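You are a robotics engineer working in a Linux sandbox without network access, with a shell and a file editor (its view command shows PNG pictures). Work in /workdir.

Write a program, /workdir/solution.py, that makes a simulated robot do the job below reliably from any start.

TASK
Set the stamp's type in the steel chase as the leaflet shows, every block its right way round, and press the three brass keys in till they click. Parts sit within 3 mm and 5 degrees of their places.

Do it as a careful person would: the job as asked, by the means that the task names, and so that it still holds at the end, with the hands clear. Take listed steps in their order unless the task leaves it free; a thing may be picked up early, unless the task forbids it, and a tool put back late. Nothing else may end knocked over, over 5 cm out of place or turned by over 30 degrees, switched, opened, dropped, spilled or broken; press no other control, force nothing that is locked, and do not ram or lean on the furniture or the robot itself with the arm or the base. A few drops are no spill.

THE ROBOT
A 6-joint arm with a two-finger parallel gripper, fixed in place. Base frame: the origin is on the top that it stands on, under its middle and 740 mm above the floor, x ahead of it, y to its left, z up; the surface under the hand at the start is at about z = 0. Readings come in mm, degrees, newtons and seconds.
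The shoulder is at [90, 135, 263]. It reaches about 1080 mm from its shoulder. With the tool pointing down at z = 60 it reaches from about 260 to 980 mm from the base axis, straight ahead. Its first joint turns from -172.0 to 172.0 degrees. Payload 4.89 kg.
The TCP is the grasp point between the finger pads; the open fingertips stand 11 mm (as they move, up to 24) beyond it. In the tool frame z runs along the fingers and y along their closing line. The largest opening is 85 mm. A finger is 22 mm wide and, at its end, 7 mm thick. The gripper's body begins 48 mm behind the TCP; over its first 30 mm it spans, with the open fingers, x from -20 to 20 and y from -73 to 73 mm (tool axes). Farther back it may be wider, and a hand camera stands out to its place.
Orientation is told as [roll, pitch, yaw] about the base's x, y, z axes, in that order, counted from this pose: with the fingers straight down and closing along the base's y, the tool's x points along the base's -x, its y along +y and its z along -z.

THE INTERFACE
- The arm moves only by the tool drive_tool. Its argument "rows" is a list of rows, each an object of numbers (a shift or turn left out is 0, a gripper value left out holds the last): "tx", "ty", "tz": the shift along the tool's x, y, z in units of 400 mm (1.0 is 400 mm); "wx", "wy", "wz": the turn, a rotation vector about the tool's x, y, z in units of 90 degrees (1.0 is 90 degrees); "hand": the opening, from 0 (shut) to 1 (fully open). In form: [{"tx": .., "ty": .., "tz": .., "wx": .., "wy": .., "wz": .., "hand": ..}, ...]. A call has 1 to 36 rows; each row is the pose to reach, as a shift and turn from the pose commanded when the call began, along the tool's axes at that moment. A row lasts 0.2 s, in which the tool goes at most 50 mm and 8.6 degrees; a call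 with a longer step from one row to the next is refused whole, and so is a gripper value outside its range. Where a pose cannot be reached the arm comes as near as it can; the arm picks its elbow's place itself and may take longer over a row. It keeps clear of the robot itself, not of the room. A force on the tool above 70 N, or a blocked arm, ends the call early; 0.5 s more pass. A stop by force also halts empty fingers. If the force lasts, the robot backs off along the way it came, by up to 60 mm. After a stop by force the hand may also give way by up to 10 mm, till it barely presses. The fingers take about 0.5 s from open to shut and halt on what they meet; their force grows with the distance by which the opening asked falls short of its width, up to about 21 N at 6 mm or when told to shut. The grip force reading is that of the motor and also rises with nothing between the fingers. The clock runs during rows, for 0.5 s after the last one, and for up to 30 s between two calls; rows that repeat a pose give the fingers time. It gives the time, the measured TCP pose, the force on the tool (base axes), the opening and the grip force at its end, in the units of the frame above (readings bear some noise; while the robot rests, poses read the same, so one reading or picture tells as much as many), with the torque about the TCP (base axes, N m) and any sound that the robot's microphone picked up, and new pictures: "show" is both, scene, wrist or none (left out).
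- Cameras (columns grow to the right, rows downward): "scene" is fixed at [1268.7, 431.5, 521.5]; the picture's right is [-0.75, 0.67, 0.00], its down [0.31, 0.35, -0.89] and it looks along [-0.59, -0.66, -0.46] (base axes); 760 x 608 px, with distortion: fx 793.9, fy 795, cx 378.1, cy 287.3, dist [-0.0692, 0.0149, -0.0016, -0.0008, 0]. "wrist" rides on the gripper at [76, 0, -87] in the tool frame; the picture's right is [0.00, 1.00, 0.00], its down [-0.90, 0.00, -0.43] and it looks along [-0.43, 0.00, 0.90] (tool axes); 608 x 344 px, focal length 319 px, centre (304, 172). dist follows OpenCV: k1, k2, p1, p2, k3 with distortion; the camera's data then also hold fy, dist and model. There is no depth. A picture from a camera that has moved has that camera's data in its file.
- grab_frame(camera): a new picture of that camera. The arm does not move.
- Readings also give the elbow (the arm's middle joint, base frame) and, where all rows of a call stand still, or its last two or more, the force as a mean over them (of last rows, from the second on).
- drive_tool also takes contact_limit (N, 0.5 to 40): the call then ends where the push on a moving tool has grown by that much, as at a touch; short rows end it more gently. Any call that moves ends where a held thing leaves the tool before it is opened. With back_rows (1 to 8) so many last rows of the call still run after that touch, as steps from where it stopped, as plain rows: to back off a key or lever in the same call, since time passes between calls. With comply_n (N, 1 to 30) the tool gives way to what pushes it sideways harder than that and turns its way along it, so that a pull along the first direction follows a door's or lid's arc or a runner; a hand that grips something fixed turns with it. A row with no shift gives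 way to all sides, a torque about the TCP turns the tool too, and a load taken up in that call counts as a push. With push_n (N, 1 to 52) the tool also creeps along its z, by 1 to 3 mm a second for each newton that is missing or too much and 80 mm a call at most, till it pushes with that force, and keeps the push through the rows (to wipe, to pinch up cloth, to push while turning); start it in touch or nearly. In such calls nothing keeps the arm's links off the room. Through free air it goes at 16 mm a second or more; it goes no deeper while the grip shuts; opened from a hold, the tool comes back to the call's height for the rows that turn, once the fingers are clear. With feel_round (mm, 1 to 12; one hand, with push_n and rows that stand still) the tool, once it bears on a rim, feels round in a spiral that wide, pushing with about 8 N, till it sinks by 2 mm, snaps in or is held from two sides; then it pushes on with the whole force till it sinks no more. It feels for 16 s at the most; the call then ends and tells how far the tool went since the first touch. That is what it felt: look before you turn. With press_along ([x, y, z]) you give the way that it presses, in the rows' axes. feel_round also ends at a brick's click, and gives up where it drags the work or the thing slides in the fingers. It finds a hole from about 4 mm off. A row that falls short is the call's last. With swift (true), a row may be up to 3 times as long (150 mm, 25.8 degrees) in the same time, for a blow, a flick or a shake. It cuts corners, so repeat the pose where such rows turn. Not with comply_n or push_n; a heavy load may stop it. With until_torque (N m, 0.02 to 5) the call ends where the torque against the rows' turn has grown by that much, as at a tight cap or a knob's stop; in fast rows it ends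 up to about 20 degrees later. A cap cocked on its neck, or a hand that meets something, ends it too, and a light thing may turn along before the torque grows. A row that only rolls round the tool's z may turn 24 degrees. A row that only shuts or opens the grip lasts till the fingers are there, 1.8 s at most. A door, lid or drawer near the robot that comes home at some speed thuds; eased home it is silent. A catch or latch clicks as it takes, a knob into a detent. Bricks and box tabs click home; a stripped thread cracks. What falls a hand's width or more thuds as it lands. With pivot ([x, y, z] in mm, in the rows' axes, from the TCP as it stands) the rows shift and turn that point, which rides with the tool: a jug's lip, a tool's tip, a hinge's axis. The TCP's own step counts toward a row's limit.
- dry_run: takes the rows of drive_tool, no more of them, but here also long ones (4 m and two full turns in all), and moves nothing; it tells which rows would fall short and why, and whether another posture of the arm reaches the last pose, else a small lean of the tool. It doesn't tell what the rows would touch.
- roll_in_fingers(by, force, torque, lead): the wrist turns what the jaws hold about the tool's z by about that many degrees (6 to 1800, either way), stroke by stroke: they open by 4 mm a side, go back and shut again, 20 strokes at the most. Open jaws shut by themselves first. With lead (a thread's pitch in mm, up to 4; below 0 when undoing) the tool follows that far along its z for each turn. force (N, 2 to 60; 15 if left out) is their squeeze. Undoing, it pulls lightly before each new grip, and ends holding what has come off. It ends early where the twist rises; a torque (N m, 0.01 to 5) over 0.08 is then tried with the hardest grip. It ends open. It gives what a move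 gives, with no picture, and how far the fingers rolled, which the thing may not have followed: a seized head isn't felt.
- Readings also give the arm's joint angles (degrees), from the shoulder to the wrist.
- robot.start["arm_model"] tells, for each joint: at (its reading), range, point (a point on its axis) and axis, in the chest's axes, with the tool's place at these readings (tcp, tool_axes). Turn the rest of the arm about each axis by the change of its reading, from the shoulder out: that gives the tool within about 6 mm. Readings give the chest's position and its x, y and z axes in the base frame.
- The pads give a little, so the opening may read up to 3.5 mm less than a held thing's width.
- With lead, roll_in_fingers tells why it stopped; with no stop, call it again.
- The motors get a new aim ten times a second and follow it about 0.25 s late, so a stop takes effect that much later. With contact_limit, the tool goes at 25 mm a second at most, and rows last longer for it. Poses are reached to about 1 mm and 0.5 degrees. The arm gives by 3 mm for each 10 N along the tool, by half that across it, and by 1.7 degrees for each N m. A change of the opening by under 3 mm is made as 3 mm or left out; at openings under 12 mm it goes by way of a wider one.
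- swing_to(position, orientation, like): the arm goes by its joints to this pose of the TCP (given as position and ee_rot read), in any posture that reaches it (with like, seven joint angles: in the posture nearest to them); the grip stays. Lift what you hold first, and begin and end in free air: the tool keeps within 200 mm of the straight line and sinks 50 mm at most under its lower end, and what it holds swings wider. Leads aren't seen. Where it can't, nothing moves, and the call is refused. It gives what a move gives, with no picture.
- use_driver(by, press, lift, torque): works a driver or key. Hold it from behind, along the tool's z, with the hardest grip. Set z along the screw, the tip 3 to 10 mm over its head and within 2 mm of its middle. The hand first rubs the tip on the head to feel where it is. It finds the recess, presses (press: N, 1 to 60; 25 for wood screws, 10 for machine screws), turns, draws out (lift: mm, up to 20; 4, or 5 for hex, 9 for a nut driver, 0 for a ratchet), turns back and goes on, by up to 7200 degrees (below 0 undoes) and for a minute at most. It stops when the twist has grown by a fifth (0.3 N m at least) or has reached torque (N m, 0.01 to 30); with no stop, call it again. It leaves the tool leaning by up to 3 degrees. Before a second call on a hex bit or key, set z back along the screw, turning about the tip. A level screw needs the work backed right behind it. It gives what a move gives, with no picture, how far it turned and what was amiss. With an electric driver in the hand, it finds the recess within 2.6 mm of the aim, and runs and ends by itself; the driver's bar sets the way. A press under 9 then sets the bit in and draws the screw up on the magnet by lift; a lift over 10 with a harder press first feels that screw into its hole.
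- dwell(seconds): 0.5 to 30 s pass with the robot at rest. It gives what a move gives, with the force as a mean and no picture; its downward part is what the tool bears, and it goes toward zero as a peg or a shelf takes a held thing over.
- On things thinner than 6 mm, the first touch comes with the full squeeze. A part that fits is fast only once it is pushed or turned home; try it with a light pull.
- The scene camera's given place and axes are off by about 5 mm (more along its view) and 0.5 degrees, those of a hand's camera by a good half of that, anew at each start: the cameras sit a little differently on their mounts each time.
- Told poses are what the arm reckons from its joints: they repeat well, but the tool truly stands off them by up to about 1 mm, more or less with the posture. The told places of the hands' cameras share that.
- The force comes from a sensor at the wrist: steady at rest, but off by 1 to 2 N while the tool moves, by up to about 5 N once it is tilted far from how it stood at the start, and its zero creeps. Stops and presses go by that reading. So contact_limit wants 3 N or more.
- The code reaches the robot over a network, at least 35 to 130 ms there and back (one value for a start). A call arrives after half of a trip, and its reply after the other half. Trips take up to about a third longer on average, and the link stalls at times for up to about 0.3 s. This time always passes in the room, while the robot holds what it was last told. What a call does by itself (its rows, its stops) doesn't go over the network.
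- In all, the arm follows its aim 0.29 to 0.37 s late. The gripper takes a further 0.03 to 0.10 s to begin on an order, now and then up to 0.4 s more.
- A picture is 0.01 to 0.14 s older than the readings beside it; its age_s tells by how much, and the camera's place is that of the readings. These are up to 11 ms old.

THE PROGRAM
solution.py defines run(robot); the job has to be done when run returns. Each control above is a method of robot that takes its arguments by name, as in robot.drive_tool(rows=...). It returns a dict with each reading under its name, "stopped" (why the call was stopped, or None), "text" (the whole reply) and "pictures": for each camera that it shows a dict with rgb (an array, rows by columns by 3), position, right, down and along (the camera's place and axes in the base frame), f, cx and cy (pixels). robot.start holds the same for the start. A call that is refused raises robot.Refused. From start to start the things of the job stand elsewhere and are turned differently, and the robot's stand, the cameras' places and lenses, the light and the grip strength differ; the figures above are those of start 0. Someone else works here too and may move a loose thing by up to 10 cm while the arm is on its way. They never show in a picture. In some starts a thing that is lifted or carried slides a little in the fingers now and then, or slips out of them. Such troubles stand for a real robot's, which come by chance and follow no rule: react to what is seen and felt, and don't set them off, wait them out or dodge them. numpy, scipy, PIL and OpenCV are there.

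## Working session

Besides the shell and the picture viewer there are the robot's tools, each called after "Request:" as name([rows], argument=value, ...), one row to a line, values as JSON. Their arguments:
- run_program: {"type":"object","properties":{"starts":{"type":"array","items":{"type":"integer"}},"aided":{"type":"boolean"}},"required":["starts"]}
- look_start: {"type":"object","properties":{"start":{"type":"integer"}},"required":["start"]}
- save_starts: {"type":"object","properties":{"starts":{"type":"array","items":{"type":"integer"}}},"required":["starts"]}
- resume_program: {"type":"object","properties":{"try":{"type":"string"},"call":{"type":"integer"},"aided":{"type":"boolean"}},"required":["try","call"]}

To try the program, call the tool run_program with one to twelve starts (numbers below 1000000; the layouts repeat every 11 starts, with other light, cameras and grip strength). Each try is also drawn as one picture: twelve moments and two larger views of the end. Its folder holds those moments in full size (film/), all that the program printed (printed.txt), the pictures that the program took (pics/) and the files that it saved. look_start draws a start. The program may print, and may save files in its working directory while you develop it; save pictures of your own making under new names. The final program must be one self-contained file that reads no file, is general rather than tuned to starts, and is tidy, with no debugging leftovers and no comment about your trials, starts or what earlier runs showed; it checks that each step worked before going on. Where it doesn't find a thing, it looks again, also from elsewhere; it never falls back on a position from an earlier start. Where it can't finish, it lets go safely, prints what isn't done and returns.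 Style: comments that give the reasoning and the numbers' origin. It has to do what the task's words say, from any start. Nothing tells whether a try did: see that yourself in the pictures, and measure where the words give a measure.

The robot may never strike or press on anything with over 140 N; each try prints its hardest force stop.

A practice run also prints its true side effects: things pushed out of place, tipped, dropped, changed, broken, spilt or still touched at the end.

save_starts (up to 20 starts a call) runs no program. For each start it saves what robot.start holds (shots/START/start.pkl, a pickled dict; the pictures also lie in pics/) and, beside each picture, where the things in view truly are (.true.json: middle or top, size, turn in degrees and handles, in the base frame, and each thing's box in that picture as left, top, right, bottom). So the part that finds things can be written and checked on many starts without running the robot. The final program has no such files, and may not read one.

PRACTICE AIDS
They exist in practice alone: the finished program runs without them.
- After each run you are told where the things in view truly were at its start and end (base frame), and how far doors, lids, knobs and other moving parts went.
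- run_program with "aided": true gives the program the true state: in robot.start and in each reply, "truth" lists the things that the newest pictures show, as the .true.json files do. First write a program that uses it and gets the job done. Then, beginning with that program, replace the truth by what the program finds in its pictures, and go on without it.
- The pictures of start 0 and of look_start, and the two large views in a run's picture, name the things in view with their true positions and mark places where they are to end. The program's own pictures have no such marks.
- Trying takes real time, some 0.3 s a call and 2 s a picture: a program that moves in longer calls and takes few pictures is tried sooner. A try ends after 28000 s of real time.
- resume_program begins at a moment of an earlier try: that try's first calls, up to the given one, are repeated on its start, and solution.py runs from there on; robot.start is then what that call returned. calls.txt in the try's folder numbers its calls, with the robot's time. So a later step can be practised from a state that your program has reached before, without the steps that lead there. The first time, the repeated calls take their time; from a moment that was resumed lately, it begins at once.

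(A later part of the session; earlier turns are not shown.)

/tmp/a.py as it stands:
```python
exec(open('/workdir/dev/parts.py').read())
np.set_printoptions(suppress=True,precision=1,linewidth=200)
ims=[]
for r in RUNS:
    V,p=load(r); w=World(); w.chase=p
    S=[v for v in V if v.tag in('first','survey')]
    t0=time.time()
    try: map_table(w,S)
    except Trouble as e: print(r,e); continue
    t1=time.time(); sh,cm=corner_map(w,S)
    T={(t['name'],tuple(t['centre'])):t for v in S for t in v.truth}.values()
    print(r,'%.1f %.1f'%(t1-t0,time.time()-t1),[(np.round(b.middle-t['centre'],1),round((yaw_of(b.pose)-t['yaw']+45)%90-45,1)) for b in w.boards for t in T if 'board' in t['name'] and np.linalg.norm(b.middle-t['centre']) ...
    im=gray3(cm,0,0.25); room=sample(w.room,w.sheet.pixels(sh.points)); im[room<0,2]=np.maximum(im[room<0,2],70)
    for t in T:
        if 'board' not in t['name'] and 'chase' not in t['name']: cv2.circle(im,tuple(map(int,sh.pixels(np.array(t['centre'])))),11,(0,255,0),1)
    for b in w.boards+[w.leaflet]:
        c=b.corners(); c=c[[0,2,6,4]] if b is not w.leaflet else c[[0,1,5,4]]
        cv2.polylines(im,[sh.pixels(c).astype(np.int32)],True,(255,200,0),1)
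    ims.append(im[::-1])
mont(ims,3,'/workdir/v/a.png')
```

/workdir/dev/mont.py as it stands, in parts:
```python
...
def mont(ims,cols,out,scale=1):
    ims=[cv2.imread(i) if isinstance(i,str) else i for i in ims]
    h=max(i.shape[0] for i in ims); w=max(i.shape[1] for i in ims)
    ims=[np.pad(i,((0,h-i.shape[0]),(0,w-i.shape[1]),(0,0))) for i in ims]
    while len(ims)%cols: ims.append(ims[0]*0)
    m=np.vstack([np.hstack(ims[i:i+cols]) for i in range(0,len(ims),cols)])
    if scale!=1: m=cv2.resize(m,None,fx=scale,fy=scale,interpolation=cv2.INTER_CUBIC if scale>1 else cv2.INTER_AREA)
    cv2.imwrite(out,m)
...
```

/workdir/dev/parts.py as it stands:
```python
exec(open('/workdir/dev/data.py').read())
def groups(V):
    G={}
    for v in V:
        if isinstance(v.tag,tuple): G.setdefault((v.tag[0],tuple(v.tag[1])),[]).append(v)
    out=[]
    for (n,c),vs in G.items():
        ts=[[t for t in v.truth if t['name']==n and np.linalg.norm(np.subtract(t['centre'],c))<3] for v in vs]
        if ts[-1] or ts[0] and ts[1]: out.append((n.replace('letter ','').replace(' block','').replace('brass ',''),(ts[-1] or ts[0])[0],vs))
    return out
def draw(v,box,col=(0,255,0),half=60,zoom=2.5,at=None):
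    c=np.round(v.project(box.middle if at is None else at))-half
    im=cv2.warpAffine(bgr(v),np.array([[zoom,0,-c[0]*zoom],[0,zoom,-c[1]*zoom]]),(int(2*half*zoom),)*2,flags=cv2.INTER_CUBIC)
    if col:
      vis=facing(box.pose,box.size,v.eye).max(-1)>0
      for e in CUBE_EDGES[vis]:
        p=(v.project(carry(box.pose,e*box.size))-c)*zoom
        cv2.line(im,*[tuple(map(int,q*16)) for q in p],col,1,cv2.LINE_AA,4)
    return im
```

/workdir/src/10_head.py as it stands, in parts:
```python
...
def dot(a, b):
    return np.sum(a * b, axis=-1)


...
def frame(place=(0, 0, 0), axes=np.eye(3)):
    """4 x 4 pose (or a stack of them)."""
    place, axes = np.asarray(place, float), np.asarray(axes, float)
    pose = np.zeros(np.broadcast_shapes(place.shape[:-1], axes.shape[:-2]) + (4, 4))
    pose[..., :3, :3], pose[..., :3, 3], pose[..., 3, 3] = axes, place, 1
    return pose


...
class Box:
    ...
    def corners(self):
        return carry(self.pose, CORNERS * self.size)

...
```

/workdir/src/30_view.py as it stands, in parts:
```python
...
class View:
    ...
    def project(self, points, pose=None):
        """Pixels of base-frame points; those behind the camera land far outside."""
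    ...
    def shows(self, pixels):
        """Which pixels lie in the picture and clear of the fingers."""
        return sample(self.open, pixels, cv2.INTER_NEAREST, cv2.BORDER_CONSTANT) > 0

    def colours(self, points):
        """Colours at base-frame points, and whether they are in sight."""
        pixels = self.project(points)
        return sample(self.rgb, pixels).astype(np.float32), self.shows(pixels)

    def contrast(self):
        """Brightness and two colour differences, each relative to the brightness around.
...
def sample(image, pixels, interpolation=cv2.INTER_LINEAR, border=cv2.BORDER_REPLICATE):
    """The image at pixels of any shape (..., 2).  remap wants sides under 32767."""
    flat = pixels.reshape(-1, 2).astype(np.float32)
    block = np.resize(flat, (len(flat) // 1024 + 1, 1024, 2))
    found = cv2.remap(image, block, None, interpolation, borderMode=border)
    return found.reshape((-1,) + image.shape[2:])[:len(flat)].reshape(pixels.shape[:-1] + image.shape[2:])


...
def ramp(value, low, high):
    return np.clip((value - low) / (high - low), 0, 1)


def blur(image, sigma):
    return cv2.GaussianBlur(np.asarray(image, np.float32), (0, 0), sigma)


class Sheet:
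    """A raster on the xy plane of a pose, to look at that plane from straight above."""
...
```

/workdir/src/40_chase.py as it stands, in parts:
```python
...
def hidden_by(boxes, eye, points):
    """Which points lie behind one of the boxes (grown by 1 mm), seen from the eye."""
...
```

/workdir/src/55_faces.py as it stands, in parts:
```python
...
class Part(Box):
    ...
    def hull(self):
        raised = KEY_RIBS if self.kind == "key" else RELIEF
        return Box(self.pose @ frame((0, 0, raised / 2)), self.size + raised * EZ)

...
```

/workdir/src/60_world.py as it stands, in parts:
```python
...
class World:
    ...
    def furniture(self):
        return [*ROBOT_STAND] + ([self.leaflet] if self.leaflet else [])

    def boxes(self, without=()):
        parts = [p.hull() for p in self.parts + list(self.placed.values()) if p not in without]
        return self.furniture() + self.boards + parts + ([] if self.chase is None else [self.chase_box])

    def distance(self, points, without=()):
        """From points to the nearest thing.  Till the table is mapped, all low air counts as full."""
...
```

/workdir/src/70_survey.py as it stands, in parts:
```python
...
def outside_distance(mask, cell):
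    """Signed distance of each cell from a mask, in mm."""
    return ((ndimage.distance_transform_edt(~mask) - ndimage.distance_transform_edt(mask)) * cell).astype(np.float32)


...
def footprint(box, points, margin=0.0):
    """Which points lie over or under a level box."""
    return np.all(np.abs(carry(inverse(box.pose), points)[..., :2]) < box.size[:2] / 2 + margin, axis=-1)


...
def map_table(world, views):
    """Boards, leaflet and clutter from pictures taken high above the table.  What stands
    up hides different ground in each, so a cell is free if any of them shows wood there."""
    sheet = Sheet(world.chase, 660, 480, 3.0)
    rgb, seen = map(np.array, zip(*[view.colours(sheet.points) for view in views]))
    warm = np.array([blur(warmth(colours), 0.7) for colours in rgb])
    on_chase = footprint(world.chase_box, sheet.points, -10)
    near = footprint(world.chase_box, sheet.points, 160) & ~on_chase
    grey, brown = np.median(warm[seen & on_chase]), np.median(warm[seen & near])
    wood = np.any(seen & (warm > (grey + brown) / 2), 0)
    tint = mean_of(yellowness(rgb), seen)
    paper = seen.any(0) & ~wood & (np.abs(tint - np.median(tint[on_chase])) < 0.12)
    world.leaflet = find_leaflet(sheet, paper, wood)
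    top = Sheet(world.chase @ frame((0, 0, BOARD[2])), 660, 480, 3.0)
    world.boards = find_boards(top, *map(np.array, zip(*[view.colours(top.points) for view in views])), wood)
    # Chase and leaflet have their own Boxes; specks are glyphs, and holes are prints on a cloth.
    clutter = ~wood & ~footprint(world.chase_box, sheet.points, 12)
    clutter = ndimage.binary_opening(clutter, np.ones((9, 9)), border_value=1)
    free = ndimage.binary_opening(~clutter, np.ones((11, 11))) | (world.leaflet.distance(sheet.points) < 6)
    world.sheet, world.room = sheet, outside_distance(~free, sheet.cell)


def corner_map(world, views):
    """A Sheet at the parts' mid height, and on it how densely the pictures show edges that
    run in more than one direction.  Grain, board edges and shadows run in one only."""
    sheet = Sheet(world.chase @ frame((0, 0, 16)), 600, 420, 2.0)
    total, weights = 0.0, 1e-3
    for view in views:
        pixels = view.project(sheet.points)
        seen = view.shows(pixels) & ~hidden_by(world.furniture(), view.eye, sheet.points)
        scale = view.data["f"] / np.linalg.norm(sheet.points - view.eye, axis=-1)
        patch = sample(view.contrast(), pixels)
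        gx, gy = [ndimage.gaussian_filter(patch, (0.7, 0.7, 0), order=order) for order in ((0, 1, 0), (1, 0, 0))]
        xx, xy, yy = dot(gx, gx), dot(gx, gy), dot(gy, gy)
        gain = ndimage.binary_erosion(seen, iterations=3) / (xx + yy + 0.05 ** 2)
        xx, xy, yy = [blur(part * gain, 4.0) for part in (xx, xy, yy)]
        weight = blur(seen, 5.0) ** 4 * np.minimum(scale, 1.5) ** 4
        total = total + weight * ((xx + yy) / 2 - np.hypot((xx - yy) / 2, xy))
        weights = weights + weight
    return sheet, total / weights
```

View /workdir/v/a.png

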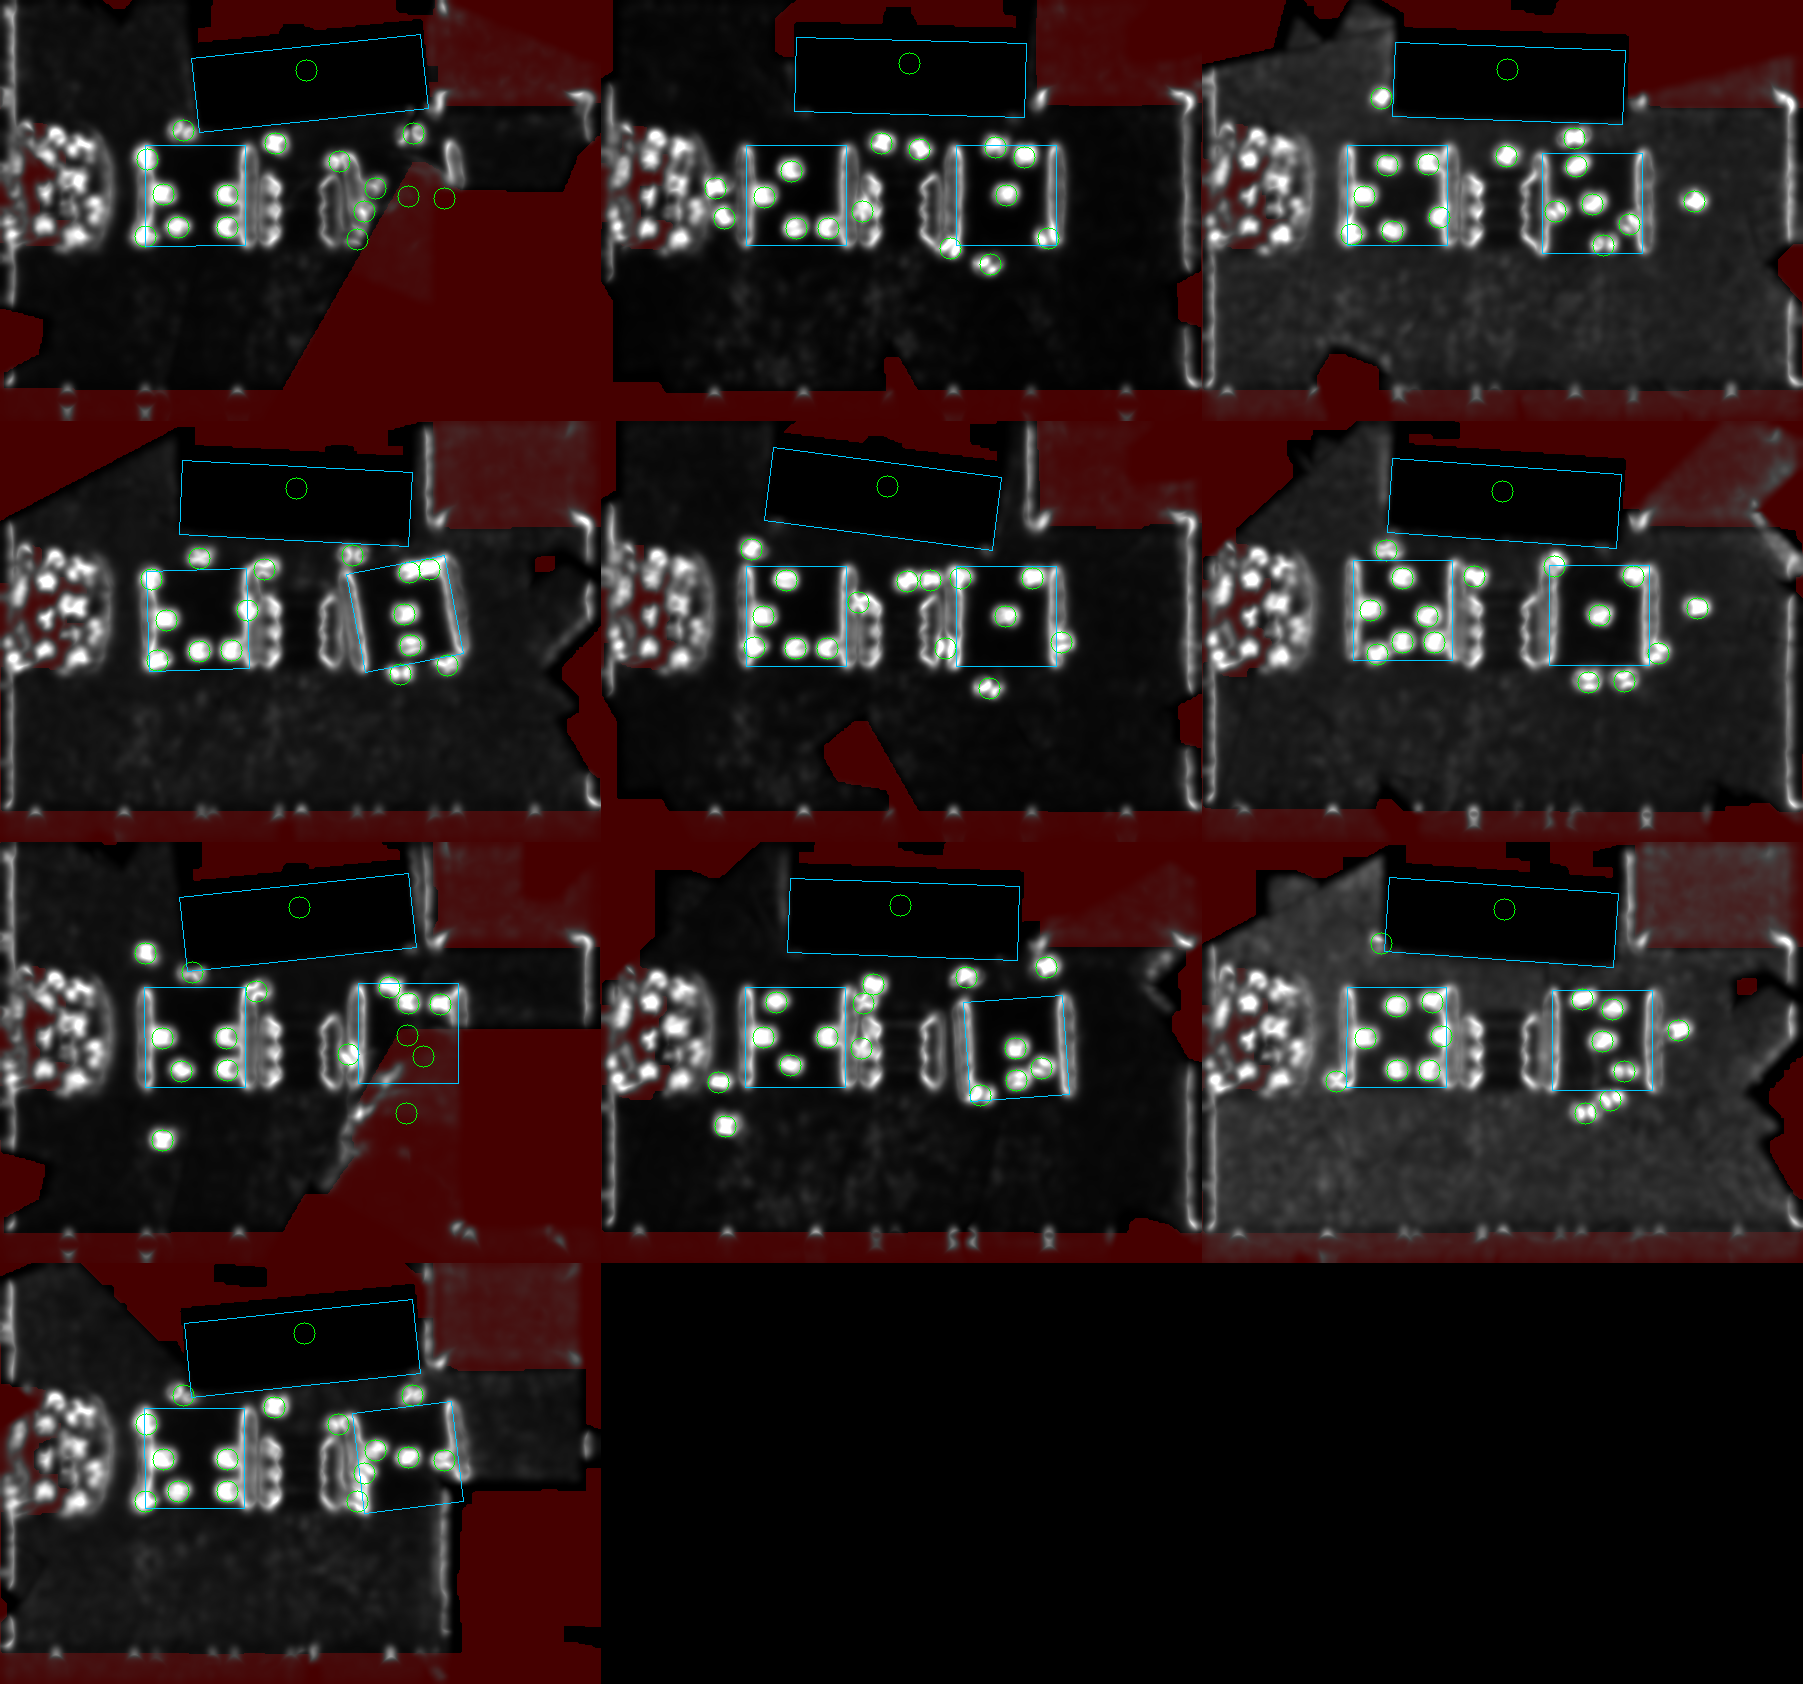

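```bash
cd /workdir && python3 - <<'E'
s=open('src/70_survey.py').read()
a=s.index("    # Chase and leaflet have their own Boxes")
b=s.index("def corner_map")
s=s[:a]+'''    # Chase and leaflet have their own Boxes.  The blur drops glyphs and joins up a printed cloth.
    other = ~wood & ~footprint(world.chase_box, sheet.points, 12) & (world.leaflet.distance(sheet.points) > 6)
    core = ndimage.binary_fill_holes(np.pad(blur(other, 5.0) > 0.4, ((1, 0), (1, 0)), constant_values=True))[1:, 1:]
    clutter = core | ndimage.binary_dilation(core, iterations=5) & other
    world.sheet, world.room = sheet, outside_distance(clutter, sheet.cell)


'''+s[b:]
s=s.replace("    core = ndimage.binary_fill_holes(np.pad(blur(other, 5.0) > 0.4, ((1, 0), (1, 0)), constant_values=True))[1:, 1:]\n","    core = ndimage.binary_closing(blur(other, 5.0) > 0.4, iterations=8, border_value=1)\n")
s=s.replace("    wood = np.any(seen & (warm > (grey + brown) / 2), 0)\n","    red = np.log((rgb[..., 0] + 8) / (rgb[..., 1] + 8))\n    wood = np.any(seen & (warm > 0.4 * grey + 0.6 * brown) & (red < np.median(red[seen & near]) + 0.3), 0)\n")
a=s.index("def corner_map")
s=s[:a]+'''def part_hints(world, views):
    """Places where an unknown part may lie, best first: there the pictures show edges
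    in more than one direction, while grain, board edges and shadows run in one only."""
    sheet = Sheet(world.chase @ frame((0, 0, 16)), 600, 420, 2.0)
    known = [world.chase_box] + [part.hull() for part in world.all_parts()]
    total, weights = 0.0, 1e-3
    for view in views:
        pixels = view.project(sheet.points)
        seen = view.shows(pixels) & ~hidden_by(world.furniture(), view.eye, sheet.points)
        patch = sample(view.contrast(), pixels)
        gx, gy = [ndimage.gaussian_filter(patch, (0.7, 0.7, 0), order=order) for order in ((0, 1, 0), (1, 0, 0))]
        xx, xy, yy = dot(gx, gx), dot(gx, gy), dot(gy, gy)
        # Every clear edge counts alike, and one under 0.06 per cell hardly at all.
        gain = (xx + yy) / ((xx + yy) ** 2 + 0.06 ** 4)
        gain *= ndimage.binary_erosion(seen & (sample(view.outlines(known), pixels) == 0), iterations=2)
        xx, xy, yy = [blur(term * gain, 4.0) for term in (xx, xy, yy)]
        weight = blur(seen, 5.0) ** 4 * (400 / np.linalg.norm(sheet.points - view.eye, axis=-1)) ** 4
        total = total + weight * ((xx + yy) / 2 - np.hypot((xx - yy) / 2, xy))
        weights = weights + weight
    score = total / weights * ramp(sample(world.room, world.sheet.pixels(sheet.points)), -2, 14)
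    peaks = (score == ndimage.maximum_filter(score, 17)) & (score > 0.03)
    world.dbg = sheet, score, np.sort(score[peaks])[::-1]
    return list(sheet.points[peaks][np.argsort(-score[peaks])])


'''
open('src/70_survey.py','w').write(s)
s=open('src/30_view.py').read()
s=s.replace('''    def colours(self, points):''','''    def outlines(self, boxes):
        """Mask of the pixels that the boxes cover."""
        mask = np.zeros_like(self.open)
        for box in boxes:
            cv2.fillConvexPoly(mask, cv2.convexHull(np.round(self.project(box.corners())).astype(np.int32)), 255)
        return mask

    def colours(self, points):''')
open('src/30_view.py','w').write(s)
s=open('src/60_world.py').read()
s=s.replace('''    def boxes(self, without=()):
        parts = [p.hull() for p in self.parts + list(self.placed.values()) if p not in without]
''','''    def all_parts(self):
        return self.parts + list(self.placed.values())

    def boxes(self, without=()):
        parts = [part.hull() for part in self.all_parts() if part not in without]
''')
open('src/60_world.py','w').write(s)
s=open('/tmp/a.py').read()
s=s.replace("sh,cm=corner_map(w,S)","H=part_hints(w,S); sh,cm,sc=w.dbg")
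s=s.replace("    print(r,'%.1f %.1f'","    TP=np.array([t['centre'] for t in T if 'block' in t['name'] or 'key' in t['name']]); d=[np.linalg.norm((TP-h)[:,:2],axis=1).min() for h in H]\n    print(r,len(TP),' '.join('%d%s'%(s*100,'' if e<8 else '(%d)'%e if e<20 else 'X') for s,e in zip(sc,d)))\n    0 and print(r,'%.1f %.1f'")
s=s.replace("mont(ims,3,'/workdir/v/a.png')","mont(ims[1:],3,'/workdir/v/a.png',0.8)")
open('/tmp/a.py','w').write(s)
E
python3 /tmp/a.py
```

```text
006_start7 15 35 35(8) 32(11) 31(9) 30 30 29 24X 23 23 23X 19X 19(11) 19 18X 16(9) 16X 15X 14(15) 14X 13X 12X 11X 10X 7X 7X 6X 5X 5X 4X 3X 3X 3X 3X 3X
006_start12 15 35(12) 35 34 33 33 32(8) 31 31(9) 31 31(10) 30(8) 30(11) 28(13) 27(10) 26(11) 26(10) 23X 19X 18(9) 18X 16X 16X 15X 15X 14X 9X 9X 8X 8X 8X 7X 7X 7X 6X 6X 6X 6X 5X 5X 5X 4X 4X 3X 3X 3X 3X 3X 3X 3X
007_start0 15 36 36 36 35 34 33 33 32 32 29 29 27 27 26(11) 24(14) 20(15) 18X 18X 17X 17X 17X 16X 14X 12X 10X 10X 10X 9X 9X 9X 9X 8X 8X 8X 8X 8X 7X 6X 6X 5X 5X 5X 5X 4X 4X 4X 4X 4X 4X 4X 4X 4X 3X 3X 3X 3X
007_start3 15 34 34 33 31 30 30(12) 30 29 27 27 26(11) 26(11) 25(10) 24(10) 20 20(9) 18X 17X 17X 14X 13X 12X 10X 10X 10X 9X 9X 9X 8X 8X 8X 7X 6X 5X 5X 5X 4X 4X 4X 4X 4X 3X 3X 3X 3X 3X 3X 3X 3X 3X 3X 3X
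007_start4 15 38 34 34 32(11) 32 32 31(10) 31 30 30 30 30 28(10) 27(8) 27(10) 26(10) 22X 21 18X 17X 16X 15X 14X 12X 11X 11X 10X 9X 9X 9X 8X 8X 7X 7X 7X 7X 7X 6X 6X 5X 5X 5X 5X 5X 5X 4X 4X 4X 3X 3X 3X 3X 3X
007_start9 15 38 38 32(11) 32 32(16) 30 30 30 29 29(10) 28 28 28 25(10) 25X 22(11) 19X 17X 17X 16X 16X 15X 14X 13X 12X 11X 11X 11X 11X 10X 9X 9X 9X 8X 7X 7X 6X 6X 6X 6X 5X 5X 5X 5X 4X 4X 4X 4X 4X 4X 4X 4X 4X 4X 3X 3X 3X 3X 3X
007_start17 15 40 34 32 32 31(11) 31 31 30 28 27 26X 23X 23(17) 22(9) 18X 18(8) 16X 16X 14X 13X 13X 11X 10X 10X 9X 8X 7X 6X 6X 6X 5X 5X 5X 4X 4X 4X 4X 4X 3X 3X 3X 3X
007_start21 15 38 36 35 35 34 34 32 31 31 30 29(9) 28(10) 27(9) 27X 22(8) 20X 20 18X 17X 17X 17X 16X 16X 16X 14X 14X 13X 13X 12X 9X 9X 9X 9X 8X 8X 7X 6X 5X 4X 4X 4X 4X 4X 4X 4X 3X 3X 3X 3X 3X 3X 3X 3X 3X 3X 3X 3X
007_start2 15 37 34 34(8) 34 34 31 31 30 30(11) 30(9) 29(9) 28(9) 28(9) 28X 25 24(8) 23(10) 23(11) 22X 21 18X 17X 17X 17X 17X 16X 14X 11X 10X 10X 9X 9X 9X 8X 8X 7X 7X 7X 7X 6X 5X 5X 5X 5X 5X 5X 4X 4X 4X 4X 4X 4X 4X 3X 3X 3X 3X 3X
007_start29 15 36 36 35 33 32 31 30(10) 29(12) 27 27X 26 26(15) 25(9) 25(12) 22 21X 20(10) 20 19X 19X 18X 18X 16X 13X 12X 11X 10X 9X 7X 7X 6X 6X 6X 6X 6X 6X 5X 5X 5X 5X 5X 5X 5X 5X 4X 4X 4X 4X 4X 4X 4X 3X 3X 3X 3X
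```

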